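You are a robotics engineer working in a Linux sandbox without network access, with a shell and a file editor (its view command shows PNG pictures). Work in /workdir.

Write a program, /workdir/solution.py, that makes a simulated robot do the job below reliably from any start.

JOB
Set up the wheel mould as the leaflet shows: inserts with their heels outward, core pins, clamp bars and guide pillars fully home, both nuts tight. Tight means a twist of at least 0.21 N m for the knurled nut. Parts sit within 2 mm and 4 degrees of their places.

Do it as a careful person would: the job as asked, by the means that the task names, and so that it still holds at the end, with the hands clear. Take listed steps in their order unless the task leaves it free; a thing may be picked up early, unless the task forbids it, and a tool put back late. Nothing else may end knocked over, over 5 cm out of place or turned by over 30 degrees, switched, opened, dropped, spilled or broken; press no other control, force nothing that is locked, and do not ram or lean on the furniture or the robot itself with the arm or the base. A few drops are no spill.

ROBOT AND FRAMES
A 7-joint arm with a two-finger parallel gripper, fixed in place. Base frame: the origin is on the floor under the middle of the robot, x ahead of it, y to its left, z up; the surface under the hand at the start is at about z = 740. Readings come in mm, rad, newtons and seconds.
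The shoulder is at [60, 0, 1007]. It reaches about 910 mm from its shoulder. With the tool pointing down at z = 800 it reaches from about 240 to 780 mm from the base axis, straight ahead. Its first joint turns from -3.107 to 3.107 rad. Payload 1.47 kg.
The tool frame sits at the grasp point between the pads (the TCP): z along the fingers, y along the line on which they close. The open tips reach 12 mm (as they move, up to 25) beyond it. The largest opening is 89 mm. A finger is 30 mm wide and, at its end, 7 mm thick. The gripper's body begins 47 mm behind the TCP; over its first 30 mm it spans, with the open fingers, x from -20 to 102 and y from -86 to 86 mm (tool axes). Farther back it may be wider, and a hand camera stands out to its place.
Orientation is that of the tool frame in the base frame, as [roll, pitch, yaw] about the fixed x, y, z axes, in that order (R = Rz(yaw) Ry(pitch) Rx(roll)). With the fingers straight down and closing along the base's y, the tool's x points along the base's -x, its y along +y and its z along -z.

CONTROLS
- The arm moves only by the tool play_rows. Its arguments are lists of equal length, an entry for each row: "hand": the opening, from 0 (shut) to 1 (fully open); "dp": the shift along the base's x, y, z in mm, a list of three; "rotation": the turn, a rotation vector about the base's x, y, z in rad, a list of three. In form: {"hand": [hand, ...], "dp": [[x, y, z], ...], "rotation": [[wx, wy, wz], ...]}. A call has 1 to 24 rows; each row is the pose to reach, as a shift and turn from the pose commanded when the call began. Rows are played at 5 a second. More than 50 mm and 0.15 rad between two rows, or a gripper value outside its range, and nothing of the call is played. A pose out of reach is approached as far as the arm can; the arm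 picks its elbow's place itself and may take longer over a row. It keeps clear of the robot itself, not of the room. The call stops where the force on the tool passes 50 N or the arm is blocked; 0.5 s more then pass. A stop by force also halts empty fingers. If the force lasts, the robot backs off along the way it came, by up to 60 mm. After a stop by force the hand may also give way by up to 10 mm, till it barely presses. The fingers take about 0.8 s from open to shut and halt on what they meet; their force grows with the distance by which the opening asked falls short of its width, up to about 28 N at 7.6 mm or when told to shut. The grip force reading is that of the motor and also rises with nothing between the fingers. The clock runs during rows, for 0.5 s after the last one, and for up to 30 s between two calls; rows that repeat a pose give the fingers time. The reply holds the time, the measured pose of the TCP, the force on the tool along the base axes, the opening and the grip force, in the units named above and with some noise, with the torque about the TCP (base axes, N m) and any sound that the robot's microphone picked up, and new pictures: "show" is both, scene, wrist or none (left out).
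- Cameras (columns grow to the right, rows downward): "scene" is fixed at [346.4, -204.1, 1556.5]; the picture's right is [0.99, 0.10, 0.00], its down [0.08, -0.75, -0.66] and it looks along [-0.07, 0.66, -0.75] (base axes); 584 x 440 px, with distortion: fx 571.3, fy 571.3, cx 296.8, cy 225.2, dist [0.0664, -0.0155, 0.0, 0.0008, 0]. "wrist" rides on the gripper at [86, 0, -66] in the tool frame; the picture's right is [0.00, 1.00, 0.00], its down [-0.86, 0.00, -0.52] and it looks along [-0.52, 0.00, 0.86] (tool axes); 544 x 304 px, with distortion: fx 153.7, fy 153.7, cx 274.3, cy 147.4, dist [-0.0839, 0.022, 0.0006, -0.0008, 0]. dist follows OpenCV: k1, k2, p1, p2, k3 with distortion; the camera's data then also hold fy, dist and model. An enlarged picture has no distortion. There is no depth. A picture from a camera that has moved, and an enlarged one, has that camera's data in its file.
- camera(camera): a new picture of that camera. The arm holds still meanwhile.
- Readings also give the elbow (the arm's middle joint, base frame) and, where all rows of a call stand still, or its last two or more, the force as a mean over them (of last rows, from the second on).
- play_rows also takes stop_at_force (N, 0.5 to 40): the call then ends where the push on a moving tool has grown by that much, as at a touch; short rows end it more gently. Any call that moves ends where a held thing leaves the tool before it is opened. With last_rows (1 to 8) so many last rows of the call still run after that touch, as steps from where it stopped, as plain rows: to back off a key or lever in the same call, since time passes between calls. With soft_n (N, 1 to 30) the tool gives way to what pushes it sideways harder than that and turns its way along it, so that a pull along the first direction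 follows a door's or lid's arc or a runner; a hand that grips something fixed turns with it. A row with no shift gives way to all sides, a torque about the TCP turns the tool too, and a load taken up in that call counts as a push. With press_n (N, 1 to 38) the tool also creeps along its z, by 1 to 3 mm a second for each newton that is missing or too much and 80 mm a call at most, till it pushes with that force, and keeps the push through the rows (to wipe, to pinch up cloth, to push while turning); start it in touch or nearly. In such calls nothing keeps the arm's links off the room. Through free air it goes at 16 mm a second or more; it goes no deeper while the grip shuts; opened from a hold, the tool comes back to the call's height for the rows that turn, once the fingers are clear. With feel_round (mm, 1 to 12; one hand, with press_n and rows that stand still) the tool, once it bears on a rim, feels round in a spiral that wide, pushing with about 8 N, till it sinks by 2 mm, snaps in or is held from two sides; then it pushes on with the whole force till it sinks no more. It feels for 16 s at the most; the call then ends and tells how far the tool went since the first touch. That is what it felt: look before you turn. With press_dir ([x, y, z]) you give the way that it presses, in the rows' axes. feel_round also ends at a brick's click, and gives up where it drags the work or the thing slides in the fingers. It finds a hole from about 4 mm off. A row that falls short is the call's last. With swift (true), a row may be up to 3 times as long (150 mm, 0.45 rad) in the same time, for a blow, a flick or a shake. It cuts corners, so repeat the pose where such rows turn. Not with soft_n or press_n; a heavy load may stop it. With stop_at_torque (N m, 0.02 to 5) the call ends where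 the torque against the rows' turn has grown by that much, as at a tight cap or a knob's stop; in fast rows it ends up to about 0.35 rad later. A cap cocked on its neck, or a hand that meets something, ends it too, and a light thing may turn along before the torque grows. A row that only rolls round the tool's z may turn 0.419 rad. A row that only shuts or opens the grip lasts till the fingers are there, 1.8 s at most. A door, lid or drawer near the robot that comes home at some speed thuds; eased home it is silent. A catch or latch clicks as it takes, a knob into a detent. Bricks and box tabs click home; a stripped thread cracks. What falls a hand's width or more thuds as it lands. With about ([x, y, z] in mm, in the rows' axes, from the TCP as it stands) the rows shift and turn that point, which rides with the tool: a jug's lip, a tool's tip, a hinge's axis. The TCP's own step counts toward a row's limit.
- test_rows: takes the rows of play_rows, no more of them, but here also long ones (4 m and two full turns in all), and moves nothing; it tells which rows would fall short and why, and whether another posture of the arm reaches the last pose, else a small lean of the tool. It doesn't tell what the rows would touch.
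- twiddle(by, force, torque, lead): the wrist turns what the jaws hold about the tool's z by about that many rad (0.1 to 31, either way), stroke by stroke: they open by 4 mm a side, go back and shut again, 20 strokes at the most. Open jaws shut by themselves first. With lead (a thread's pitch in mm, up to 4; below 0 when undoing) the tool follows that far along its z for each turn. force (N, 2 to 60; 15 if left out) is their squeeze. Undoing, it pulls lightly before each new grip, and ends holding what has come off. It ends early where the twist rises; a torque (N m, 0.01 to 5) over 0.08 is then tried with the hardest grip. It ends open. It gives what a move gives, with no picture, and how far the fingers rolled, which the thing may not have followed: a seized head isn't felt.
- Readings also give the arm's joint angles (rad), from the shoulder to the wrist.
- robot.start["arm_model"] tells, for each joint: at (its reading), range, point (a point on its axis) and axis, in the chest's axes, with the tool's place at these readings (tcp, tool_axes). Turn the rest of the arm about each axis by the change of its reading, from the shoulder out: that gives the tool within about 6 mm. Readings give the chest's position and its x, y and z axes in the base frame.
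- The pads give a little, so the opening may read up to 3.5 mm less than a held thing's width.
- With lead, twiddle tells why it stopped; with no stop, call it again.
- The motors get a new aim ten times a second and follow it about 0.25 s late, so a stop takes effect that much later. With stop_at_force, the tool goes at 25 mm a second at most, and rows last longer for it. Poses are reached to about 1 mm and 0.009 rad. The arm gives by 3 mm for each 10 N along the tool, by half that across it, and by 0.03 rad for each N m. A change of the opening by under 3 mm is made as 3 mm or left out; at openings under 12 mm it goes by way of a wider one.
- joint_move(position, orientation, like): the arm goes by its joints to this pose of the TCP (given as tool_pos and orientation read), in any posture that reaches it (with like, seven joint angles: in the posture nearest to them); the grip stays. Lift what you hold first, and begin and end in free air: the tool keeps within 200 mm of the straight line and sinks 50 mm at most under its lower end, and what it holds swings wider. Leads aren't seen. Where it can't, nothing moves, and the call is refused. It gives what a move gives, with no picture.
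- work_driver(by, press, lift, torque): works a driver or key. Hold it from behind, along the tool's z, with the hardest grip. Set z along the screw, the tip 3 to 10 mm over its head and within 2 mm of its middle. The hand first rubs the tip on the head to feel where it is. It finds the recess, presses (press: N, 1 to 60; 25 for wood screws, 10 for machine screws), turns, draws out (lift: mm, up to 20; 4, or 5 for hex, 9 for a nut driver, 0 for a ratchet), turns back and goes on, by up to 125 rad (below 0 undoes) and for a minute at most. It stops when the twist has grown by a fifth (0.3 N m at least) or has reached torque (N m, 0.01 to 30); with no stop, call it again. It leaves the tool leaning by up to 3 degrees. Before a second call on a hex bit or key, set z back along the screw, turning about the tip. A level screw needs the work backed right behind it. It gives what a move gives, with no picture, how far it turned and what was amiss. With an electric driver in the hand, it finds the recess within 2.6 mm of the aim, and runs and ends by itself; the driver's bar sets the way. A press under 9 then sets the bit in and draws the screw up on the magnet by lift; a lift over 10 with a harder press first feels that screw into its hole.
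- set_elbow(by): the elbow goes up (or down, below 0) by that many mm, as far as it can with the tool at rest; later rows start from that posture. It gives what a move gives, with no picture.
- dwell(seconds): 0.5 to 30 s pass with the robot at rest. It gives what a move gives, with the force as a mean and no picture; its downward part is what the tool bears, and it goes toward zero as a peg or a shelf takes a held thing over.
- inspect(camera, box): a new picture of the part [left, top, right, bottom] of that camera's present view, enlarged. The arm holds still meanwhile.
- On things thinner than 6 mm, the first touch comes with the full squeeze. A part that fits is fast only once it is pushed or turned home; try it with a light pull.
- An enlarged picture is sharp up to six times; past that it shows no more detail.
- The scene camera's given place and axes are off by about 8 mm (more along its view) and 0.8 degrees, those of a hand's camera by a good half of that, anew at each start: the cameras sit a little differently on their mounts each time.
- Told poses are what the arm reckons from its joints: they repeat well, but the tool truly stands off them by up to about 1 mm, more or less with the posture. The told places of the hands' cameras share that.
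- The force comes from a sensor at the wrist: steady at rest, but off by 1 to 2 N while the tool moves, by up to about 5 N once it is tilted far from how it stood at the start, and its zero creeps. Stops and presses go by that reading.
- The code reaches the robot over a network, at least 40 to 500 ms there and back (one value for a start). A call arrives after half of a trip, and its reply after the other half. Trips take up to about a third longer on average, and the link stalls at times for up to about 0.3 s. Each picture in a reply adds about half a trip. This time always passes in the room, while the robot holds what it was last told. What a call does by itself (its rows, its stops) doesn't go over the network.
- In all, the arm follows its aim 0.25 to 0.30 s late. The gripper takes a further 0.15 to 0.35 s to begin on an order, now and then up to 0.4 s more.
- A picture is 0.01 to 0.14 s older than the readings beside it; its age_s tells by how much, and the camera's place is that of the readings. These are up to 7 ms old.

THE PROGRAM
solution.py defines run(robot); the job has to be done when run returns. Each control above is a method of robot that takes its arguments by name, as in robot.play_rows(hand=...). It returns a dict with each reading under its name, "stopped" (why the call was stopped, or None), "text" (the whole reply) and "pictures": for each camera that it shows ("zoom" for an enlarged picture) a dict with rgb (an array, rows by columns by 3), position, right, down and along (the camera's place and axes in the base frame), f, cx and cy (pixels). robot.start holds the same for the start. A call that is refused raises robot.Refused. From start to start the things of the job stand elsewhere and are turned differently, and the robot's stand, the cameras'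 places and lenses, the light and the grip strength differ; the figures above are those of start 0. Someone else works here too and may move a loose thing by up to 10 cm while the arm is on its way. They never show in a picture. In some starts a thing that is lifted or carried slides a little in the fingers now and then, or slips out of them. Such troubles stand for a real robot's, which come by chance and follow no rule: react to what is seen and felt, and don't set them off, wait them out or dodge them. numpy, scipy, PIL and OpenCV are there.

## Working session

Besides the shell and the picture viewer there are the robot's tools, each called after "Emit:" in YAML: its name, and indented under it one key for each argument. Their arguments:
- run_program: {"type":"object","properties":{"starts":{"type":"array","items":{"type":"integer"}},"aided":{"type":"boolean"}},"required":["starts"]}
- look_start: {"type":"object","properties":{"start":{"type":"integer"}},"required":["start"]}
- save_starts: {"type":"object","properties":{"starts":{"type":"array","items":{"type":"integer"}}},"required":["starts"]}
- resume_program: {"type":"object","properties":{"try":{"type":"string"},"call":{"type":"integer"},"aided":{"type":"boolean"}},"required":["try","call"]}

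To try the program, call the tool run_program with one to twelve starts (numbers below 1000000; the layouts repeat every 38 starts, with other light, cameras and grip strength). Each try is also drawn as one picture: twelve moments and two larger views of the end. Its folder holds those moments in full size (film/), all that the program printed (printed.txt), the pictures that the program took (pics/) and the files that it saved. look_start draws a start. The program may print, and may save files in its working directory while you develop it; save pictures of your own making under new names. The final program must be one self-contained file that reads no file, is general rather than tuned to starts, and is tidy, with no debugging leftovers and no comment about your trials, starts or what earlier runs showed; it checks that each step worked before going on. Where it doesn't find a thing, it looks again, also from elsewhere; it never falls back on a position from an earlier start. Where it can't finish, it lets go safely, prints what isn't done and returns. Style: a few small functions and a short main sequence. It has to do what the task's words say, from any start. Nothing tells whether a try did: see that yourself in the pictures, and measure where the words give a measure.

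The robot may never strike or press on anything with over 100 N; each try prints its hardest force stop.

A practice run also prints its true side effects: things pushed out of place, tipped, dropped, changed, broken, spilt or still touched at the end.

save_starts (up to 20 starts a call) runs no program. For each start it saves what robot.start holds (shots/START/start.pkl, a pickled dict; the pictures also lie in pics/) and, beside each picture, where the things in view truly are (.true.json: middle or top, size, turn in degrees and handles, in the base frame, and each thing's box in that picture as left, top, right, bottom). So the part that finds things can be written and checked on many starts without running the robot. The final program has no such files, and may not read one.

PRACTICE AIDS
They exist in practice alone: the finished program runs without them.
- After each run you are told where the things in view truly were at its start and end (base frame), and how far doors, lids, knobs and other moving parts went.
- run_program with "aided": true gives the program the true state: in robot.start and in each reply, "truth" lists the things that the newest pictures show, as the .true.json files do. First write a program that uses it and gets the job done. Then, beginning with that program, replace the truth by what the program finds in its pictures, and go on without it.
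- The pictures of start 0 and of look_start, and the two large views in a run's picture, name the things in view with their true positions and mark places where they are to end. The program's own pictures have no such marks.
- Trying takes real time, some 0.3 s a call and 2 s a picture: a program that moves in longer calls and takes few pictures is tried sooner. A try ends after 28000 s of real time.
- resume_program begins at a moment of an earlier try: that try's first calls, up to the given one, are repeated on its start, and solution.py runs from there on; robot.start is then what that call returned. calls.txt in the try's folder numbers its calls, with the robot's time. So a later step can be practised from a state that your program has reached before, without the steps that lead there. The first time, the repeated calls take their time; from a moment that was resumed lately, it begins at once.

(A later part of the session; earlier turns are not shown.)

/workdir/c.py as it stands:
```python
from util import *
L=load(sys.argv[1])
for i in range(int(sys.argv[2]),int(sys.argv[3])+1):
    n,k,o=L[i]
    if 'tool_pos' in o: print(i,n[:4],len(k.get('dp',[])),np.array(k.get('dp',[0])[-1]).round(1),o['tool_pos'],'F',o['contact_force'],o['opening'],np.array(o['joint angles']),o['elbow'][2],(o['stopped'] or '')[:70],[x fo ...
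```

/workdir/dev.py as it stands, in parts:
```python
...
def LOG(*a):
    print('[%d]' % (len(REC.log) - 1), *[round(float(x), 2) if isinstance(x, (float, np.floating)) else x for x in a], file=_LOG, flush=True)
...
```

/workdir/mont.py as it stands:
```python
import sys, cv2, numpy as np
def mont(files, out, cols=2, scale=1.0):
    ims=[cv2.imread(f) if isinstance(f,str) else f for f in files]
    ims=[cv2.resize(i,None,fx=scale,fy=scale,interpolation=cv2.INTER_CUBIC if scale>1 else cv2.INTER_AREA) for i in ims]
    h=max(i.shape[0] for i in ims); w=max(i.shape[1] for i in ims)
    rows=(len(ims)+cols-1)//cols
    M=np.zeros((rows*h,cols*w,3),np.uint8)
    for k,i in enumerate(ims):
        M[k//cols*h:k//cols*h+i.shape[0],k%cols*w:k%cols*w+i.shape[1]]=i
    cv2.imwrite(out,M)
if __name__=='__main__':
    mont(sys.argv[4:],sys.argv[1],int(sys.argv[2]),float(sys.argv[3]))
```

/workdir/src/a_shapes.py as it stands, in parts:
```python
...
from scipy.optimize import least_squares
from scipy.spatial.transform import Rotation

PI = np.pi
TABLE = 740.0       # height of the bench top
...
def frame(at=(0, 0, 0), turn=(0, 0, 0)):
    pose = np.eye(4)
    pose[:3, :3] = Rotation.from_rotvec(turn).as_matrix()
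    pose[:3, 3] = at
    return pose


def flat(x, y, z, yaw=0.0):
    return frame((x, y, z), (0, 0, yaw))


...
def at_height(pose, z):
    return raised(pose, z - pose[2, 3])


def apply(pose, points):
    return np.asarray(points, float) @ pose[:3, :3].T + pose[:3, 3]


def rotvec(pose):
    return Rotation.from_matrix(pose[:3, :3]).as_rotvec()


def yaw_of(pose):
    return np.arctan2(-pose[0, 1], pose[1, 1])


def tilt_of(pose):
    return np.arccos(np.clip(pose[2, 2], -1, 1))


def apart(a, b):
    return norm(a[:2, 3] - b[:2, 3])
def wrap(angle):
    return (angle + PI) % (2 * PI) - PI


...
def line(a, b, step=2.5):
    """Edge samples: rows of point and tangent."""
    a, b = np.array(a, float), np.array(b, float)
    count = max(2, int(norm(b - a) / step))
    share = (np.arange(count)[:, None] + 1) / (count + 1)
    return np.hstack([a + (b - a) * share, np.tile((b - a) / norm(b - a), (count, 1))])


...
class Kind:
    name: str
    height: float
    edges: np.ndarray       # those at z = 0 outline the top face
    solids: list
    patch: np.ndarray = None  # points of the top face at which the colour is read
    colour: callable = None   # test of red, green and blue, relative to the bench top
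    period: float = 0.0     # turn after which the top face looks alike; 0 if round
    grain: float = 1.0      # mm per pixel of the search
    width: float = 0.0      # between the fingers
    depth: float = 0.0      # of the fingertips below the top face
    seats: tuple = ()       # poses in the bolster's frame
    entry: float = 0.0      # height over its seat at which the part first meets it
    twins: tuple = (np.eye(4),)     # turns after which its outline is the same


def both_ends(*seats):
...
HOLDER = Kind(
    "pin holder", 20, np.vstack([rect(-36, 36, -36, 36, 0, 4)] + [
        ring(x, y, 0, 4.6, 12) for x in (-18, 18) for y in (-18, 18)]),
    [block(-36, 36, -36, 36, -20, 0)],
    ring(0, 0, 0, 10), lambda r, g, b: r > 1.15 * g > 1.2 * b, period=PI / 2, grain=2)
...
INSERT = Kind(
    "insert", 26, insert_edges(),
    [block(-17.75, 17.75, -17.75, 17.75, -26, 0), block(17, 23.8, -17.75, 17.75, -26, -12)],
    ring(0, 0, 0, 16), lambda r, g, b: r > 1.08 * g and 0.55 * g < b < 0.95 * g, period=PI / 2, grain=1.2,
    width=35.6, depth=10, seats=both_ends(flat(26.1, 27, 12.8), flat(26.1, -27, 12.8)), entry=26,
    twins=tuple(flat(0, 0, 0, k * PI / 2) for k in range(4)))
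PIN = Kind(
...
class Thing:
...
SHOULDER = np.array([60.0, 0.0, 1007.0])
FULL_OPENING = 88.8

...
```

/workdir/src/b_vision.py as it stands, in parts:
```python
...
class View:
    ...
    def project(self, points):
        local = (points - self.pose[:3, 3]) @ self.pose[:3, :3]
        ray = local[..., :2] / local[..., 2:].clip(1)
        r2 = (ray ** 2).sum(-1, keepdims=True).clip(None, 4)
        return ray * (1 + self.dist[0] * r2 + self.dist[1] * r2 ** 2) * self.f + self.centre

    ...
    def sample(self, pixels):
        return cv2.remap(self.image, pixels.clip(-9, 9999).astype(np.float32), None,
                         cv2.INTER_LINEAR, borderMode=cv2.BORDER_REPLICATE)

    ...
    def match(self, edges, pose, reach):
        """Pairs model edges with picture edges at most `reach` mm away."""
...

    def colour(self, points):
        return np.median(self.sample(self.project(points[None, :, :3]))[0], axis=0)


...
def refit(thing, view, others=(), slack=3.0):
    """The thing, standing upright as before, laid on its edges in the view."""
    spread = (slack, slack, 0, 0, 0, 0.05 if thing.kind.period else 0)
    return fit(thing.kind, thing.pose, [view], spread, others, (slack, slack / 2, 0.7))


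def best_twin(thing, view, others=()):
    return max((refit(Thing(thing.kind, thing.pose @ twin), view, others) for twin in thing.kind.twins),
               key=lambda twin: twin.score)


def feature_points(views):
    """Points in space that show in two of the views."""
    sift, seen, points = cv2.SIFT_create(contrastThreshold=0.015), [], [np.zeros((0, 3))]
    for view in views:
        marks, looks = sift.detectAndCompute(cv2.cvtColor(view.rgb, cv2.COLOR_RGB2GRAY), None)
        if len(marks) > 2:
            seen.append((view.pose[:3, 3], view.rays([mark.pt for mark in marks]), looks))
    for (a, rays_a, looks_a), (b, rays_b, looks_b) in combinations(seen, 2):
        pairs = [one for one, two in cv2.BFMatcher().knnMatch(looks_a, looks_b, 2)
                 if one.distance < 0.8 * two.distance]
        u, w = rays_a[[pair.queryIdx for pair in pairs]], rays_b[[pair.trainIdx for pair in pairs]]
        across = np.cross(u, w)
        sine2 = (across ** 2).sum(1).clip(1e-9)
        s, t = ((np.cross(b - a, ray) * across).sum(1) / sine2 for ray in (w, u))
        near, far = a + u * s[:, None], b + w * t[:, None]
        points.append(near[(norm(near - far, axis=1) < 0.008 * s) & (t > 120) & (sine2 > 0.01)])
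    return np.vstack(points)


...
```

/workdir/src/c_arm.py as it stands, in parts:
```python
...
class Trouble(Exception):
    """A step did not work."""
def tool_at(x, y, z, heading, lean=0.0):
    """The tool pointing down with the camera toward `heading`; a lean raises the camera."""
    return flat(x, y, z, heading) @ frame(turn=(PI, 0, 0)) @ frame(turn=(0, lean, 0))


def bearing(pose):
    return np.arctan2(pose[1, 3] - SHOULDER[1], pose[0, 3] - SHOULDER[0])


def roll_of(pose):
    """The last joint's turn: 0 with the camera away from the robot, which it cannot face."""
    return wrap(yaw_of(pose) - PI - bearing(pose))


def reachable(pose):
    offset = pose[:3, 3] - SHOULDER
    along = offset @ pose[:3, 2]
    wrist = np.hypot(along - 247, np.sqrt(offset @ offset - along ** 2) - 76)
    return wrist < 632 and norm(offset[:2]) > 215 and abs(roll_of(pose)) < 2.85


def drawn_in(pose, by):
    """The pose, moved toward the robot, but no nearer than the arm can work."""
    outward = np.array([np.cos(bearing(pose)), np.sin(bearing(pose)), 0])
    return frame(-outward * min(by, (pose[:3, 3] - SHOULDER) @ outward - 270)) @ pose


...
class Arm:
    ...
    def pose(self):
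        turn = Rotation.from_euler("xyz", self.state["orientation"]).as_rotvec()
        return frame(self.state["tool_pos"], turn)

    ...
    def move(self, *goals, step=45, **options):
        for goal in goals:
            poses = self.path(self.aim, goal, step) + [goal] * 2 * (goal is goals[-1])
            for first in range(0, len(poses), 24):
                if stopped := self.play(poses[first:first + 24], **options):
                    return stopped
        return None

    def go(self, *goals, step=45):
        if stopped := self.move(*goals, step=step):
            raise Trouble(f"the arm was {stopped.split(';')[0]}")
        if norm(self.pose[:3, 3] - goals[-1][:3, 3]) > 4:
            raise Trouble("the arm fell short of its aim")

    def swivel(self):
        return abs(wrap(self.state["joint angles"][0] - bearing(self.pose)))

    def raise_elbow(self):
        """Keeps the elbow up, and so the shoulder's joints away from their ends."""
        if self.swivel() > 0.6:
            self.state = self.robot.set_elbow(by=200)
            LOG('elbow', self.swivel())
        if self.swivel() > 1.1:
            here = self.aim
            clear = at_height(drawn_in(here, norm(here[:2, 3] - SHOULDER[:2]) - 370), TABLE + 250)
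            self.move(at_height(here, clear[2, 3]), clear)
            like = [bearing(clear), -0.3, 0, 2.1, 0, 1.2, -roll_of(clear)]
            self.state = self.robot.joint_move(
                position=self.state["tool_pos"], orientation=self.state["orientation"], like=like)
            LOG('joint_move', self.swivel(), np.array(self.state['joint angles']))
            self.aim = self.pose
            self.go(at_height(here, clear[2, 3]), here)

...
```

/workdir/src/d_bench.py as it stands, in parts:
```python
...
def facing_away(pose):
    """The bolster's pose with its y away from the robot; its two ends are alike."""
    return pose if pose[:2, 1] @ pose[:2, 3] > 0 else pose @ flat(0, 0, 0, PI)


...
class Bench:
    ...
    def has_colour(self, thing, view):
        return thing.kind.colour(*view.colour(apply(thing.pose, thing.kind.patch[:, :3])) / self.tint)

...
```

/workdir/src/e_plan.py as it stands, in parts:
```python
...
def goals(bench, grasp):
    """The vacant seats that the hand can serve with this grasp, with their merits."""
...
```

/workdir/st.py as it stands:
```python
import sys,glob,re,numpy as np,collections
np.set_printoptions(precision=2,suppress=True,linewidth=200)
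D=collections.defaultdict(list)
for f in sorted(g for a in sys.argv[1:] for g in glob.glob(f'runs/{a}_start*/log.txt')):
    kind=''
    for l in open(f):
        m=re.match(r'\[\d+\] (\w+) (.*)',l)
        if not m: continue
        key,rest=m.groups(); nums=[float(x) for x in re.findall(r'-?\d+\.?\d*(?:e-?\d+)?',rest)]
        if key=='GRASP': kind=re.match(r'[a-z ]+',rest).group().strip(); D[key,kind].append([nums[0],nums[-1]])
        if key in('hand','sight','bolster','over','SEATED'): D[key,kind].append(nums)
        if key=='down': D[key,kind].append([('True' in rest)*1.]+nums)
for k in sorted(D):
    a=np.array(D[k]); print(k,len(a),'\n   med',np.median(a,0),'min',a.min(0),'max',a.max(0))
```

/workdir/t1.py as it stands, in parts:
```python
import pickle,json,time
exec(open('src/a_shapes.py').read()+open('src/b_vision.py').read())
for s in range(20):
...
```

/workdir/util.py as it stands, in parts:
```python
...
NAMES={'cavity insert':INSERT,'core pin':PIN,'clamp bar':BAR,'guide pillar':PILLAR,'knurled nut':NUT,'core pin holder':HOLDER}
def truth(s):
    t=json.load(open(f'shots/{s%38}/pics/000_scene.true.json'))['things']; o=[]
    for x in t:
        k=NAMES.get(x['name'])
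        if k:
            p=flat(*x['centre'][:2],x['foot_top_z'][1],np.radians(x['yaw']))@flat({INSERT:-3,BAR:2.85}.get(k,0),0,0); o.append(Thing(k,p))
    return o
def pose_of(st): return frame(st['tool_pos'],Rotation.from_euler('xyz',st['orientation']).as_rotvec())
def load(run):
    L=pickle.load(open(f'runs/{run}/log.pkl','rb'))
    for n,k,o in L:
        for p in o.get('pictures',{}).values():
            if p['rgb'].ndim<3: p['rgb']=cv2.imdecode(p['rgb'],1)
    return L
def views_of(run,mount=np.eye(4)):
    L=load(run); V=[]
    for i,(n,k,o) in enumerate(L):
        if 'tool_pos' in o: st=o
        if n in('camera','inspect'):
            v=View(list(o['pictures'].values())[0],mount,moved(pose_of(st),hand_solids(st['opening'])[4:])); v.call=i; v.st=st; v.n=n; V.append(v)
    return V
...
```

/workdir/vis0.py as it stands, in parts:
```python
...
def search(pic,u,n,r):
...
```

```bash
cd /workdir && python3 - <<'E'
from util import *
import os
for s in sorted(map(int,os.listdir('shots'))):
    T=truth(s); r=[(round(norm(t.pose[:2,3]-SHOULDER[:2])),t.kind.name[-4:]) for t in T if t.kind is not HOLDER]; r.sort()
    if s>5: print(s,len(r),r[:2],r[-2:])
E
python3 c.py 011_start2 142 146; python3 c.py 013_start15 46 50; ls runs/013_start15 runs/013_start15/film; cat runs/013_start15/printed.txt; sed -n 47,52p runs/013_start15/calls.txt | cut -c1-200
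```

```text
6 14 [(308, ' nut'), (312, ' bar')] [(608, 'sert'), (652, ' pin')]
7 14 [(348, 'llar'), (349, ' bar')] [(652, ' pin'), (714, ' pin')]
8 14 [(390, ' pin'), (399, ' nut')] [(702, ' pin'), (788, 'sert')]
9 14 [(309, ' bar'), (340, ' bar')] [(645, 'sert'), (715, 'sert')]
10 14 [(394, 'sert'), (404, ' bar')] [(691, ' pin'), (729, ' nut')]
11 14 [(282, ' bar'), (369, ' nut')] [(611, 'llar'), (675, 'sert')]
12 14 [(301, ' bar'), (356, ' pin')] [(698, 'sert'), (760, 'sert')]
13 14 [(308, ' nut'), (375, ' bar')] [(658, 'sert'), (740, 'sert')]
14 14 [(412, ' pin'), (452, ' pin')] [(726, 'sert'), (734, 'sert')]
15 14 [(348, ' bar'), (374, ' pin')] [(675, ' nut'), (680, 'sert')]
16 14 [(347, ' nut'), (407, 'sert')] [(679, ' pin'), (687, 'sert')]
17 14 [(433, ' bar'), (494, 'sert')] [(758, ' pin'), (801, 'sert')]
18 14 [(382, ' pin'), (383, ' bar')] [(640, ' bar'), (778, 'sert')]
19 14 [(319, ' nut'), (364, ' pin')] [(603, ' pin'), (614, 'sert')]
142 play 3 [ -0.2   0.1 -18.8] [319.9, 728.8, 795.7] F [-0.4, 0.2, 0.6] 42.9 [ 1.74  1.28 -0.89  1.01  0.62  0.77  0.61] 1060.9  []
143 play 8 [ -0.   -0.2 -15.9] [320.1, 729.0, 781.7] F [0.3, -0.1, 3.5] 42.9 [ 1.73  1.3  -0.87  1.    0.62  0.75  0.61] 1054.0  []
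144 play 2 [0. 0. 0.] [319.7, 729.2, 782.1] F [-0.4, 0.0, 4.6] 36.0 [ 1.74  1.29 -0.87  1.01  0.62  0.74  0.61] 1055.0  []
145 play 6 [  0.    0.  118.3] [319.9, 728.7, 890.0] F [-0.2, 0.3, 0.1] 0.0 [ 1.74  1.13 -0.91  0.98  0.54  0.91  0.6 ] 1102.1 stopped in row 4: the held thing left the tool; the commanded pose is  ['stopped in row 4']
146 play 3 [ 0.  0. 10.] [320.1, 728.3, 899.7] F [-0.6, -0.1, 0.0] 0.0 [ 1.74  1.12 -0.91  0.97  0.53  0.93  0.6 ] 1106.1  []
46 play 3 [ -0.5  -0.  -18.9] [264.0, 581.4, 796.0] F [0.0, 0.1, -0.2] 43.2 [ 1.42  0.7  -0.23  1.57  0.19  0.9  -0.16] 1198.1  []
47 play 8 [ -0.1  -0.1 -16.1] [262.9, 581.1, 779.7] F [-0.1, 0.2, -0.1] 43.2 [ 1.41  0.72 -0.22  1.58  0.19  0.86 -0.17] 1192.0  []
48 play 2 [0. 0. 0.] [263.0, 581.2, 779.9] F [-0.1, 0.1, 0.0] 36.0 [ 1.41  0.72 -0.22  1.58  0.19  0.86 -0.17] 1192.0  []
49 play 5 [ 0.   0.  84.1] [263.5, 581.8, 864.4] F [-0.1, 0.0, 0.0] 0.0 [ 1.44  0.6  -0.26  1.52  0.17  1.03 -0.16] 1219.0 stopped in row 4: the held thing left the tool; the commanded pose is  ['stopped in row 4']
50 play 4 [ 0.   0.  35.6] [263.9, 582.2, 900.0] F [-0.1, 0.2, -0.3] 0.0 [ 1.43  0.57 -0.26  1.47  0.15  1.12 -0.15] 1226.0  []
runs/013_start15:
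calls.txt
film
film.png
log.pkl
log.txt
pics
printed.txt
solution.py

runs/013_start15/film:
00_0s.png
01_28s.png
02_81s.png
03_107s.png
04_154s.png
05_193s.png
06_241s.png
07_298s.png
08_368s.png
09_456s.png
10_687s.png
11_917s.png
real 727 calls 446
47 90.0 s play_rows
48 91.4 s play_rows
49 92.7 s play_rows
50 94.1 s play_rows
51 96.1 s play_rows
52 100.9 s play_rows
```

```bash
cd /workdir && python3 - <<'E'
from util import *
import os
for d in sorted(glob.glob('runs/008_*')+glob.glob('runs/011_*')+glob.glob('runs/013_*')):
    L=pickle.load(open(d+'/log.pkl','rb'))
    J=np.array([o['joint angles'] for n,k,o in L if 'joint angles' in o]); P=np.array([o['tool_pos'] for n,k,o in L if 'joint angles' in o])
    i=J[:,3].argmax()
    short=[i for i,(n,k,o) in enumerate(L) if any('out of reach' in x for x in o)]
    print(d[5:],'j4max',J[i],round(norm(P[i,:2]-SHOULDER[:2])),P[i,2],'j6min',J[:,5].min().round(2),'j5',abs(J[:,4]).max().round(2),short[:8])
E
```

```text
008_start0 j4max [ 1.52 -0.05 -0.45  2.31 -0.03  0.88  2.65] 428 897.0 j6min 0.64 j5 0.98 []
008_start3 j4max [ 0.7  -0.19 -0.39  2.93 -0.17  0.39  0.98] 277 770.4 j6min 0.39 j5 1.12 []
011_start0 j4max [ 1.77 -0.47 -1.35  2.77 -0.81  0.65  0.62] 308 786.5 j6min 0.56 j5 1.3 [289, 292, 293, 294, 295, 296, 297, 298]
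011_start1 j4max [-2.53  0.47  2.83  3.    0.04 -0.04 -0.27] 384 899.3 j6min -0.04 j5 2.4 []
011_start2 j4max [ 1.67  0.32 -0.21  2.52  0.05 -0.19  0.12] 502 786.2 j6min -0.2 j5 0.95 []
011_start4 j4max [ 1.89 -0.39 -0.8   2.76 -1.47  0.11  1.16] 408 899.3 j6min 0.11 j5 2.42 []
011_start5 j4max [ 0.78 -0.27 -0.08  2.94 -0.04  0.47 -0.04] 273 786.3 j6min 0.1 j5 0.38 []
011_start8 j4max [ 1.77  0.08 -0.94  2.54  0.13  0.56 -0.06] 389 800.0 j6min 0.16 j5 0.76 []
013_start10 j4max [ 0.01  0.05 -0.14  2.71 -0.1   0.19  0.23] 390 782.1 j6min 0.15 j5 0.64 [13, 24, 27]
013_start11 j4max [ 0.27 -0.16 -0.09  2.91 -0.04  0.39  1.48] 284 770.5 j6min 0.39 j5 0.69 [27, 58, 155]
013_start12 j4max [ 1.45 -0.14 -0.28  2.93 -0.11 -0.01 -0.01] 357 801.9 j6min -0.12 j5 0.44 [27, 30, 149, 175, 226, 244, 270, 304]
013_start13 j4max [ 1.13 -0.08 -0.42  2.83 -0.1   0.39  0.02] 308 768.9 j6min 0.22 j5 1.53 [52, 54, 56, 60, 62, 141, 143, 152]
013_start14 j4max [ 1.35 -0.04 -0.3   2.8  -0.53 -0.3   0.29] 441 859.0 j6min -0.64 j5 0.59 [13, 21, 24, 26, 29, 106, 111, 113]
013_start15 j4max [ 0.77 -0.   -0.34  2.68 -0.01  0.47  1.13] 351 782.0 j6min 0.42 j5 0.63 [23, 26, 55, 57, 59, 61, 63, 65]
013_start16 j4max [ 1.2   0.15 -0.08  2.48  0.03  0.51  0.78] 407 780.0 j6min 0.51 j5 0.49 []
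013_start17 j4max [ 2.1  -0.04 -0.85  2.65 -0.3   0.01  0.23] 463 860.0 j6min -1.6 j5 2.73 [23, 26, 103, 111, 113, 122, 150, 158]
013_start18 j4max [ 1.18  0.12 -0.14  2.57  0.04  0.45  0.45] 381 770.4 j6min 0.08 j5 0.68 [161, 170, 188, 197, 215, 329, 331, 344]
013_start6 j4max [ 0.82 -0.08  0.2   2.83  0.04  0.39 -0.07] 307 769.8 j6min 0.39 j5 0.53 [13]
013_start7 j4max [ 1.11  0.03 -0.24  2.69  0.03  0.42 -1.23] 348 770.1 j6min 0.36 j5 0.65 [16, 19, 34, 37, 39, 42, 44, 305]
013_start9 j4max [ 1.32 -0.1  -0.65  2.83 -0.16  0.4   0.65] 307 770.8 j6min 0.4 j5 0.57 [27, 30, 148, 318, 327, 407, 416]
```

```bash
cd /workdir && python3 st.py 011 013 | grep -A1 -E "SEATED|hand|sight|bolster" | grep -v '^--' | paste - - | cut -c1-260; grep -h TROUBLE runs/01[13]_start*/log.txt | cut -d' ' -f3-9 | sort | uniq -c | sort -rn
```

```text
('SEATED', 'clamp bar') 28 	   med [ 0.5   0.83  0.71 -0.14 -0.15] min [ 0.    0.7  -0.51 -0.86 -0.82] max [1.   0.89 0.94 0.4  2.25]
('SEATED', 'core pin') 68 	   med [ 1.5   1.   -0.05  0.   -0.42] min [ 0.    0.25 -0.76 -0.8  -1.01] max [3.   1.   1.23 0.89 1.29]
('SEATED', 'guide pillar') 26 	   med [ 0.5   1.    0.15 -0.03 -0.36] min [ 0.    0.9  -0.91 -0.66 -0.76] max [1.   1.   1.38 0.7  0.83]
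('SEATED', 'insert') 71 	   med [1.   0.93 0.13 0.05 0.37] min [ 0.    0.37 -0.87 -0.67 -0.95] max [3.   0.98 1.38 0.99 1.72]
('SEATED', 'knurled nut') 26 	   med [ 0.5   0.94  0.12  0.24 -0.3 ] min [ 0.    0.85 -1.24 -1.8  -0.83] max [1.   1.   1.3  0.89 2.94]
('bolster', 'clamp bar') 62 	   med [ 0.7  -0.03 -0.1 ] min [ 0.58 -0.92 -0.74] max [0.82 1.01 0.69]
('bolster', 'core pin') 136 	   med [ 0.87  0.   -0.03] min [ 0.71 -0.64 -0.79] max [0.97 1.   0.68]
('bolster', 'guide pillar') 52 	   med [ 0.84 -0.04  0.  ] min [ 0.62 -0.96 -1.34] max [0.98 0.89 1.16]
('bolster', 'insert') 142 	   med [0.76 0.03 0.03] min [ 0.56 -0.97 -0.83] max [0.86 0.62 0.68]
('bolster', 'knurled nut') 52 	   med [0.83 0.01 0.04] min [ 0.66 -0.89 -0.51] max [0.94 1.18 0.85]
('hand', 'clamp bar') 62 	   med [ 0.9   0.11  0.04 -0.14 -0.01  0.43  0.03 25.6 ] min [ 0.8  -1.62 -0.74 -0.91 -0.4  -0.14 -0.31 25.5 ] max [ 0.99  1.34  0.84  3.04  0.51  0.76  0.46 25.7 ]
('hand', 'core pin') 139 	   med [ 0.97  0.04  0.05 -0.18  0.2   0.11  0.   14.  ] min [ 0.85 -1.02 -0.78 -1.47 -2.07 -0.41 -0.01 13.5 ] max [ 1.    1.28  0.9   1.15  2.7   0.73  0.18 14.1 ]
('hand', 'guide pillar') 52 	   med [ 1.    0.17  0.08 -0.09  0.22  0.27  0.   16.  ] min [ 0.9  -0.64 -0.43 -1.5  -0.51 -0.14  0.   15.8 ] max [ 1.    1.15  0.94  0.72  0.66  0.8   0.   16.1 ]
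('hand', 'insert') 156 	   med [ 0.91 -0.01  0.08 -0.08  0.04 -0.33 -0.03 36.  ] min [ 0.76 -1.2  -0.76 -0.89 -0.97 -1.28 -0.65 35.9 ] max [ 0.99  1.07  0.82  5.52  0.86  2.98  0.63 36.1 ]
('hand', 'knurled nut') 55 	   med [ 0.99 -0.08  0.06  0.03  0.03  0.28  0.   27.5 ] min [ 0.87 -1.37 -0.47 -2.03 -0.7  -0.46 -0.12 26.2 ] max [ 1.    1.93  0.99  2.68  0.72  0.86  0.02 28.1 ]
('sight', 'clamp bar') 64 	   med [ 0.94 -0.21  0.  ] min [ 0.83 -1.27 -1.1 ] max [1.   0.98 1.1 ]
('sight', 'core pin') 143 	   med [ 1.   -0.22 -0.17] min [ 0.   -1.12 -2.02] max [1.   1.47 1.35]
('sight', 'guide pillar') 52 	   med [ 0.9  -0.08 -0.04] min [ 0.62 -1.7  -1.01] max [1.   0.36 1.15]
('sight', 'insert') 184 	   med [ 0.93  0.01 -0.04] min [ 0.   -1.7  -1.65] max [1.   1.61 1.36]
('sight', 'knurled nut') 58 	   med [ 0.89 -0.33 -0.04] min [ 0.72 -1.04 -1.07] max [0.97 0.66 0.96]
      4 no clamp bar is to be seen
      3 the insert is not where it was
      3 the arm fell short of its aim
      2 the clamp bar does not go in
      1 the fingers missed the insert 0.0
      1 the core pin is not where it
      1 the arm was stopped on its way:
      1 the arm was stopped in row 4:
      1 no core pin is to be seen
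```

```bash
cd /workdir && grep -E "SEATED" runs/01[13]_start*/log.txt | python3 -c "
import sys,re
for l in sys.stdin:
    n=[float(x) for x in re.findall(r'-?\d+\.?\d*',l.split('SEATED')[1])]
    if n[1]<0.75 or abs(n[4])>1.2 or max(abs(n[2]),abs(n[3]))>1.3: print(l.strip())
"; grep -B4 -A3 -E "core pin is not|no core pin" runs/01[13]_start*/log.txt | cut -c1-170
```

```text
runs/011_start1/log.txt:[426] SEATED knurled nut 1 0.85 [ 0.41 -0.77  1.29]
runs/011_start2/log.txt:[64] SEATED insert 2 0.96 [-0.87 -0.05  1.67]
runs/011_start8/log.txt:[489] SEATED guide pillar 0 1.0 [ 1.38 -0.18  0.83]
runs/013_start13/log.txt:[396] SEATED knurled nut 0 0.87 [ 0.59 -0.93  2.94]
runs/013_start14/log.txt:[359] SEATED clamp bar 1 0.74 [0.09 0.26 0.77]
runs/013_start15/log.txt:[307] SEATED clamp bar 1 0.7 [0.25 0.16 0.3 ]
runs/013_start15/log.txt:[363] SEATED knurled nut 1 0.93 [ 1.3 -1.8  2.9]
runs/013_start16/log.txt:[92] SEATED insert 3 0.37 [ 1.38 -0.67  1.72]
runs/013_start16/log.txt:[222] SEATED core pin 3 0.25 [ 1.23 -0.52  1.29]
runs/013_start7/log.txt:[331] SEATED clamp bar 1 0.83 [-0.51 -0.86  2.25]
runs/013_start7/log.txt:[393] SEATED knurled nut 1 0.9 [-1.24 -0.53  2.83]
runs/013_start9/log.txt:[288] SEATED clamp bar 1 0.79 [ 0.22 -0.46  1.61]
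runs/011_start8/log.txt-[234] bolster 0.81 [0.05 0.49]
runs/011_start8/log.txt-[239] over [-0.18 -0.55 -0.39] [-0.    0.46  0.02]
runs/011_start8/log.txt-[240] down False [ 0.12 -0.26  0.81]
runs/011_start8/log.txt-[243] SEATED core pin 1 1.0 [ 0.05 -0.18  0.6 ]
runs/011_start8/log.txt:[243] TROUBLE no core pin is to be seen 20.9
runs/011_start8/log.txt-[262] 8 ['nut0.84', 'nut0.80', 'lar0.73', 'pin0.51']
runs/011_start8/log.txt-[262] GRASP core pin 10.39 True [199.28 521.03] 0.78 0.0 2.78
runs/011_start8/log.txt-[265] sight 0.0 [0. 0.]
runs/011_start8/log.txt:[265] TROUBLE the core pin is not where it was 20.9
runs/011_start8/log.txt-[285] 8 ['bar0.86', 'pin0.83', 'nut0.80', 'lar0.68']
runs/011_start8/log.txt-[285] GRASP core pin 17.96 True [342.41 332.27] -0.08 0.0 28.14
runs/011_start8/log.txt-[288] sight 1.0 [0.06 0.08]
```

```bash
cd /workdir && for r in 013_start13 013_start15 013_start7; do grep -E "twiddle [a-zN]|SEATED knur" runs/$r/log.txt | grep -v STOP | cut -c1-200; done; python3 - <<'E'
from util import *
import re
for d in sorted(glob.glob('runs/011_*')+glob.glob('runs/013_*')):
    rows=[l for l in open(d+'/log.txt') if re.match(r'\[\d+\] twiddle',l)]
    out=[];tot=0
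    for l in rows:
        m=re.search(r' (-?[\d.]+)(?: rad)? \[(.*)\]$',l.strip())
        tot+=float(m.group(1)); z=float(m.group(2).split()[-1])
        if abs(float(m.group(1)))<1.01 and 'torque' in l or 'slip' in l : out.append((round(tot,1),z)); tot=0
    print(d[5:],out)
E
```

```text
[388] twiddle None 19.9 [ 0.32  1.09 18.8 ]
[390] twiddle None 15.36 [ 0.02  0.69 16.2 ]
[392] twiddle the twist at the wrist rose to the torque asked for 2.65 [ 0.72  0.19 15.7 ]
[393] twiddle None 0.99 [ 0.32  0.79 15.6 ]
[396] SEATED knurled nut 0 0.87 [ 0.59 -0.93  2.94]
[420] twiddle None 17.63 [ 0.12  0.18 18.5 ]
[422] twiddle None 15.71 [ 0.42  0.38 15.5 ]
[424] twiddle the twist at the wrist rose to the torque asked for 5.83 [-0.48 -0.22 14.3 ]
[425] twiddle the twist at the wrist rose to the torque asked for 0.0 [-0.48 -0.22 14.2 ]
[428] SEATED knurled nut 1 0.93 [ 0.05  0.6  -0.81]
[355] twiddle None 19.9 [-0.22  0.92 19.1 ]
[359] twiddle the twist at the wrist rose to the torque asked for 18.05 [-0.32  1.42 15.9 ]
[360] twiddle the twist at the wrist rose to the torque asked for 0.04 [-0.32  1.52 15.9 ]
[363] SEATED knurled nut 1 0.93 [ 1.3 -1.8  2.9]
[386] twiddle None 20.07 [-0.54  0.44 19.8 ]
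[390] twiddle the twist at the wrist rose to the torque asked for 17.24 [ 0.16  0.54 15.8 ]
[391] twiddle the twist at the wrist rose to the torque asked for 0.02 [ 0.06  0.74 15.7 ]
[394] SEATED knurled nut 0 0.96 [-0.86  0.66 -0.83]
[354] twiddle None 17.98 [-0.6 -0.8 19.9]
[358] twiddle the twist at the wrist rose to the torque asked for 20.68 [ 0.2 -0.5 15.7]
[359] twiddle the twist at the wrist rose to the torque asked for 0.02 [ 0.3 -0.8 15.5]
[362] SEATED knurled nut 0 0.93 [-0.44 -0.08 -0.36]
[385] twiddle None 18.15 [-0.03 -0.27 17.8 ]
[389] twiddle the twist at the wrist rose to the torque asked for 20.19 [-1.43 -0.27 13.3 ]
[390] twiddle the twist at the wrist rose to the torque asked for 0.0 [-0.73 -0.17 13.5 ]
[393] SEATED knurled nut 1 0.9 [-1.24 -0.53  2.83]
011_start0 []
011_start1 [(37.5, 20.6), (38.2, 16.6)]
011_start2 []
011_start4 [(38.4, 19.2), (37.4, 17.2)]
011_start5 [(37.5, 17.7), (38.1, 16.5)]
011_start8 [(37.6, 15.0), (37.3, 16.7)]
013_start10 [(78.1, 16.7)]
013_start11 [(38.3, 13.9), (37.9, 14.4)]
013_start12 []
013_start13 [(78.1, 14.2)]
013_start14 [(76.3, 17.6)]
013_start15 [(38.0, 15.9), (37.3, 15.7)]
013_start16 []
013_start17 []
013_start18 []
013_start6 [(38.1, 15.5)]
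013_start7 [(38.7, 15.5), (38.3, 13.5)]
013_start9 [(38.4, 18.0), (38.5, 18.5)]
```

```bash
cd /workdir && python3 - <<'E'
from util import *
import os
A=[]
for s in range(20):
    t=json.load(open(f'shots/{s}/pics/000_scene.true.json'))['things']
    b=[x for x in t if 'bolster' in x['name']]
    if not b: print(s,[x['name'] for x in t if x['name'] not in NAMES]); continue
    B=facing_away(flat(*b[0]['centre'][:2],767,np.radians(b[0]['yaw'])))
    P=np.array([(inv(B)@x.pose)[:2,3] for x in truth(s)])
    o=[(x['name'][:9],apply(inv(B),x['centre'])[:2].round()) for x in t if x['name'] not in NAMES and x is not b[0]]
    print(s,round(np.degrees(yaw_of(B))),P.min(0).round(),P.max(0).round(),o)
E
```

```text
0 -45 [-306. -189.] [282.  86.] [('red tape ', array([-514., -120.]))]
1 -45 [-296. -155.] [280. 174.] [('red tape ', array([-515., -119.]))]
2 -45 [-277. -181.] [305. 126.] []
3 -90 [-304. -215.] [246. 129.] []
4 -45 [-262. -181.] [298. 148.] []
5 -45 [-286. -214.] [287. 205.] [('mould lea', array([-54., 239.]))]
6 []
7 []
8 -45 [-358. -199.] [281.  95.] []
9 -45 [-278. -200.] [268. 105.] []
10 -90 [-303. -207.] [272. 123.] []
11 -90 [-295. -191.] [294.  99.] [('shipping ', array([-485.,   47.]))]
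12 -45 [-327. -186.] [288. 156.] []
13 -45 [-230. -199.] [230. 125.] []
14 []
15 -45 [-288. -209.] [257. 124.] []
16 -45 [-303. -188.] [268. 127.] []
17 -45 [-288. -212.] [282.  89.] []
18 -45 [-309. -182.] [265. 119.] []
19 -45 [-295. -170.] [276. 109.] []
```

```bash
cd /workdir && cp -r src src_013 && python3 - <<'E'
import re
def sub(f,a,b):
    s=open(f).read(); assert s.count(a)==1,(f,a,s.count(a)); open(f,'w').write(s.replace(a,b))
A,B,C,D,P=['src/'+x for x in('a_shapes.py','b_vision.py','c_arm.py','d_bench.py','e_plan.py')]
sub(A,'''    twins: tuple = (np.eye(4),)     # turns after which its outline is the same
''','''    twins: tuple = (np.eye(4),)     # turns after which its outline is the same
    mark: np.ndarray = None   # points of a dark mark that tells the twins apart
''')
sub(A,'''    twins=tuple(flat(0, 0, 0, k * PI / 2) for k in range(4)))''','''    twins=tuple(flat(0, 0, 0, k * PI / 2) for k in range(4)), mark=line((-17, 0, 0), (-15, 0, 0), 0.6))''')
sub(B,'''def best_twin(thing, view, others=()):
    return max((refit(Thing(thing.kind, thing.pose @ twin), view, others) for twin in thing.kind.twins),
               key=lambda twin: twin.score)
''','''def darkness(thing, view):
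    """How much darker than its face the thing is where it should bear its mark."""
    if thing.kind.mark is None:
        return 1.0
    mark, face = (view.colour(thing.pose, points)[0] for points in (thing.kind.mark, thing.kind.patch))
    return 1 - mark / max(face, 1)


def best_twin(thing, view, others=()):
    return max((refit(Thing(thing.kind, thing.pose @ twin), view, others) for twin in thing.kind.twins),
               key=lambda twin: twin.score + darkness(twin, view))
''')
sub(B,'''    def colour(self, points):
        return np.median(self.sample(self.project(points[None, :, :3]))[0], axis=0)''','''    def colour(self, pose, points):
        return np.median(self.sample(self.project(apply(pose, points[None, :, :3])))[0], axis=0)''')
sub(D,"view.colour(apply(thing.pose, thing.kind.patch[:, :3]))","view.colour(thing.pose, thing.kind.patch)")
E
cat > dk.py <<'E'
from util import *
import re
R=[]
for d in sorted(glob.glob('runs/013_*')):
    lines=open(d+'/log.txt').read().split('\n')
    l0=[l for l in lines if re.match(r'\[\d+\] 0\.\d',l)][0]
    n=[float(x) for x in re.findall(r'-?\d+\.?\d*',l0)]
    mount=frame(n[4:7],np.array(n[7:10])/1000)
    V={v.call:v for v in views_of(d[5:],mount)}
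    pos=None
    for l in lines:
        m=re.match(r'\[(\d+)\] GRASP (\w+).*\[(.*)\]',l)
        if m: pos=[float(x) for x in m.group(3).split()] if m.group(2)=='insert' else None
        m=re.match(r'\[(\d+)\] sight',l)
        if m and pos:
            v=V[int(m.group(1))]; t=Thing(INSERT,flat(*pos,766,yaw_of(pose_of(v.st))))
            rs=[refit(Thing(INSERT,t.pose@tw),v) for tw in INSERT.twins]
            x=sorted([(round(float(darkness(r,v)),2),round(float(r.score),2)) for r in rs])[::-1]
            if x[0][1]>0.5: R.append([x[0][0],x[1][0],x[0][0]+x[0][1]-max(a+b for a,b in x[1:])])
R=np.array(R); print(len(R),np.percentile(R,[0,2,10,50,90,100],axis=0))
E
python3 dk.py
```

```text
119 [[ 0.46 -0.01 -0.19]
 [ 0.47  0.    0.44]
 [ 0.5   0.02  0.56]
 [ 0.61  0.08  0.66]
 [ 0.74  0.19  0.81]
 [ 0.78  0.61  0.94]]
```

```bash
cd /workdir && sed -i 's/^            if x\[0\]\[1\]>0.5: R.append.*/&\n            if x[1][0]>0.28 or x[0][0]<0.46: print(d,m.group(1),x); IM.append(cv2.resize(show(v,[max(rs,key=lambda r:r.score)]),(544,304)))/; s/^R=\[\]/R=[];IM=[]/' dk.py && echo "cv2.imwrite('v/a.png',np.hstack(IM[:3]))" >> dk.py && python3 dk.py
```

```text
runs/013_start11 44 [(0.1, 0.0), (0.02, 0.0), (-0.03, 0.0), (-0.08, 0.0)]
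runs/013_start13 43 [(0.08, 0.06), (0.03, 0.06), (-0.02, 0.06), (-0.09, 0.07)]
runs/013_start14 100 [(0.04, 0.03), (0.04, 0.0), (0.01, 0.0), (-0.13, 0.0)]
runs/013_start14 171 [(0.63, 0.96), (0.31, 0.78), (0.18, 0.76), (-0.18, 0.77)]
runs/013_start14 174 [(0.66, 0.75), (0.61, 0.99), (-0.09, 0.81), (-0.3, 0.82)]
119 [[ 0.46 -0.01 -0.19]
 [ 0.47  0.    0.44]
 [ 0.5   0.02  0.56]
 [ 0.61  0.08  0.66]
 [ 0.74  0.19  0.81]
 [ 0.78  0.61  0.94]]
```

View /workdir/v/a.png

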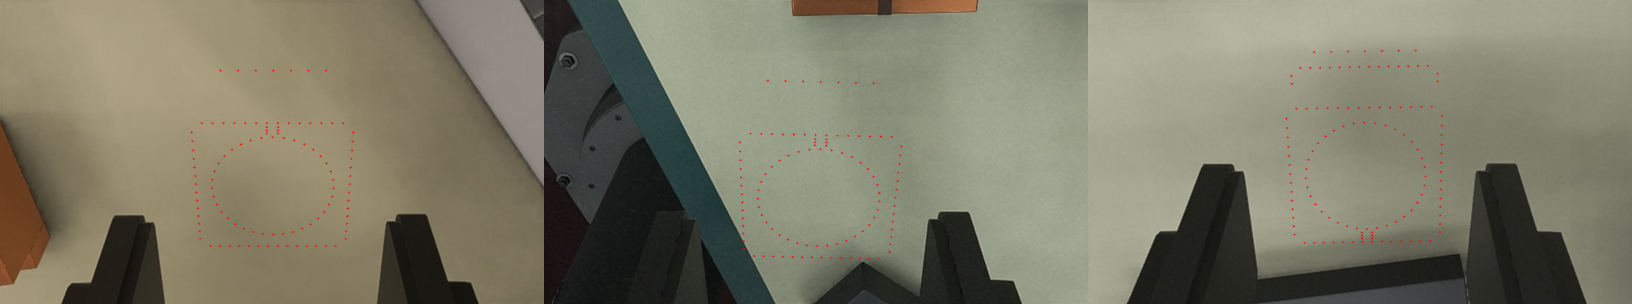

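```bash
cd /workdir && sed -i 's/np.hstack(IM\[:3\])/np.hstack(IM[3:])/' dk.py && python3 dk.py >/dev/null
```

```text
(no output)
```

View /workdir/v/a.png

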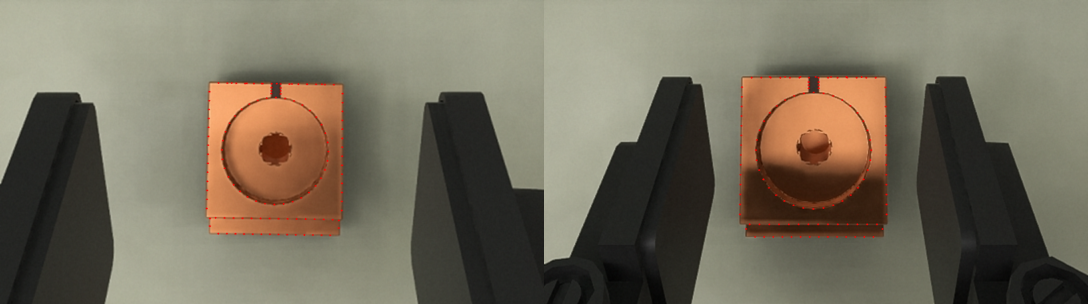

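```bash
cd /workdir && python3 - <<'E'
def sub(f,a,b):
    s=open(f).read(); assert s.count(a)==1,(f,a,s.count(a)); open(f,'w').write(s.replace(a,b))
sub('src/b_vision.py','''    """How much darker than its face the thing is where it should bear its mark."""
    if thing.kind.mark is None:
        return 1.0
    mark, face = (view.colour(thing.pose, points)[0] for points in (thing.kind.mark, thing.kind.patch))
    return 1 - mark / max(face, 1)
''','''    """How much darker the thing is where it should bear its mark than to either side."""
    if thing.kind.mark is None:
        return 1.0
    mark, *sides = (view.colour(thing.pose @ flat(0, y, 0), thing.kind.mark)[0] for y in (0, -4, 4))
    return max(0, 1 - mark / max(min(sides), 1))
''')
E
python3 dk.py
```

```text
runs/013_start11 44 [(0.0, 0.0), (0.0, 0.0), (0.0, 0.0), (0.0, 0.0)]
runs/013_start11 71 [(0.37, 0.98), (0.01, 0.74), (0.0, 0.78), (0.0, 0.77)]
runs/013_start12 142 [(0.38, 0.96), (0.01, 0.83), (0.0, 0.77), (0.0, 0.74)]
runs/013_start13 43 [(0.0, 0.07), (0.0, 0.06), (0.0, 0.06), (0.0, 0.06)]
runs/013_start14 48 [(0.39, 0.88), (0.01, 0.67), (0.0, 0.76), (0.0, 0.74)]
runs/013_start14 100 [(0.01, 0.0), (0.0, 0.03), (0.0, 0.0), (0.0, 0.0)]
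runs/013_start18 95 [(0.34, 0.88), (0.0, 0.77), (0.0, 0.76), (0.0, 0.75)]
runs/013_start9 96 [(0.45, 0.82), (0.0, 0.71), (0.0, 0.7), (0.0, 0.66)]
runs/013_start9 99 [(0.42, 0.85), (0.0, 0.76), (0.0, 0.69), (0.0, 0.69)]
119 [[0.34 0.   0.45]
 [0.38 0.   0.51]
 [0.48 0.   0.59]
 [0.59 0.   0.72]
 [0.73 0.01 0.84]
 [0.78 0.02 0.9 ]]
```

```bash
cd /workdir && python3 - <<'E'
def sub(f,a,b):
    s=open(f).read(); assert s.count(a)==1,(f,a,s.count(a)); open(f,'w').write(s.replace(a,b))
A,B,C,D,P=['src/'+x for x in('a_shapes.py','b_vision.py','c_arm.py','d_bench.py','e_plan.py')]
sub(A,"from scipy.spatial.transform import Rotation","from scipy.spatial import Delaunay\nfrom scipy.spatial.transform import Rotation")
sub(B,'''def feature_points(views):''','''def confirmed(thing, view):
    return thing.score > 0.55 and darkness(thing, view) > 0.12


def feature_points(views):''')
sub(C,'''def reachable(pose):
    offset = pose[:3, 3] - SHOULDER
    along = offset @ pose[:3, 2]
    wrist = np.hypot(along - 247, np.sqrt(offset @ offset - along ** 2) - 76)
    return wrist < 632 and norm(offset[:2]) > 215 and abs(roll_of(pose)) < 2.85
''','''def reachable(pose):
    """Whether the arm gets there with its elbow up, its wrist bent and no joint at its end."""
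    offset = pose[:3, 3] - SHOULDER
    along = offset @ pose[:3, 2]
    wrist = complex(along - 247, np.sqrt(offset @ offset - along ** 2) - 76)
    span = abs(wrist)
    if not (185 if lean_of(pose) < 0.1 else 230) < span < 632:
        return False
    forearm = np.arccos((FOREARM ** 2 + span ** 2 - UPPER_ARM ** 2) / (2 * FOREARM * span)) + 0.22
    return np.angle(wrist) - forearm > 0.2 and abs(roll_of(pose)) < 2.85
''')
sub(C,'''def bearing(pose):''','''def lean_of(pose):
    return np.arccos(np.clip(-pose[2, 2], -1, 1))


def bearing(pose):''')
sub(A,'''def tilt_of(pose):
    return np.arccos(np.clip(pose[2, 2], -1, 1))


''','')
sub(A,'''FULL_OPENING = 88.8''','''UPPER_ARM, FOREARM = 297.7, 351.2
FULL_OPENING = 88.8''')
sub(C,'''    def go(self, *goals, step=45):
        if stopped := self.move(*goals, step=step):
            raise Trouble(f"the arm was {stopped.split(';')[0]}")
        if norm(self.pose[:3, 3] - goals[-1][:3, 3]) > 4:
            raise Trouble("the arm fell short of its aim")
''','''    def go(self, *goals):
        for way in (goals, goals[-1:]):
            if stopped := self.move(*way):
                raise Trouble(f"the arm was {stopped.split(';')[0]}")
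            if norm(self.pose[:3, 3] - goals[-1][:3, 3]) < 3 and norm(rotvec(inv(self.pose) @ goals[-1])) < 0.05:
                return
        raise Trouble("the arm fell short of its aim")
''')
sub(C,'''        """Keeps the elbow up, and so the shoulder's joints away from their ends."""
        if self.swivel() > 0.6:
            self.state = self.robot.set_elbow(by=200)
            LOG('elbow', self.swivel())
        if self.swivel() > 1.1:
            here = self.aim
            clear = at_height(drawn_in(here, norm(here[:2, 3] - SHOULDER[:2]) - 370), TABLE + 250)
            self.move(at_height(here, clear[2, 3]), clear)
            like = [bearing(clear), -0.3, 0, 2.1, 0, 1.2, -roll_of(clear)]
            self.state = self.robot.joint_move(
                position=self.state["tool_pos"], orientation=self.state["orientation"], like=like)
''','''        """Keeps the elbow up and the wrist unflipped, and so the joints away from their ends."""
        if self.swivel() > 0.6:
            self.state = self.robot.set_elbow(by=200)
            LOG('elbow', self.swivel())
        _, _, _, _, twist, bend, _ = self.state["joint angles"]
        if self.swivel() > 1.1 or abs(twist) > 2 or bend < 0:
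            here = self.aim
            x, y = drawn_in(here, norm(here[:2, 3] - SHOULDER[:2]) - 370)[:2, 3]
            clear = tool_at(x, y, TABLE + 250, yaw_of(here) + PI)
            self.move(at_height(here, clear[2, 3]), clear)
            self.state = self.robot.joint_move(
                position=clear[:3, 3].tolist(), orientation=[PI, 0, float(yaw_of(clear) + PI)],
                like=[bearing(clear), -0.3, 0, 2.1, 0, 1.2, -roll_of(clear)])
''')
E
python3 - <<'E'
import os; os.chdir('/workdir')
from util import *
p=tool_at(300,300,900,0.7); print(Rotation.from_matrix(p[:3,:3]).as_euler('xyz'), yaw_of(p)+PI, wrap(yaw_of(p)+PI))
E
```

```text
[3.14 0.   0.7 ] 0.6999999999999997 0.6999999999999997
```

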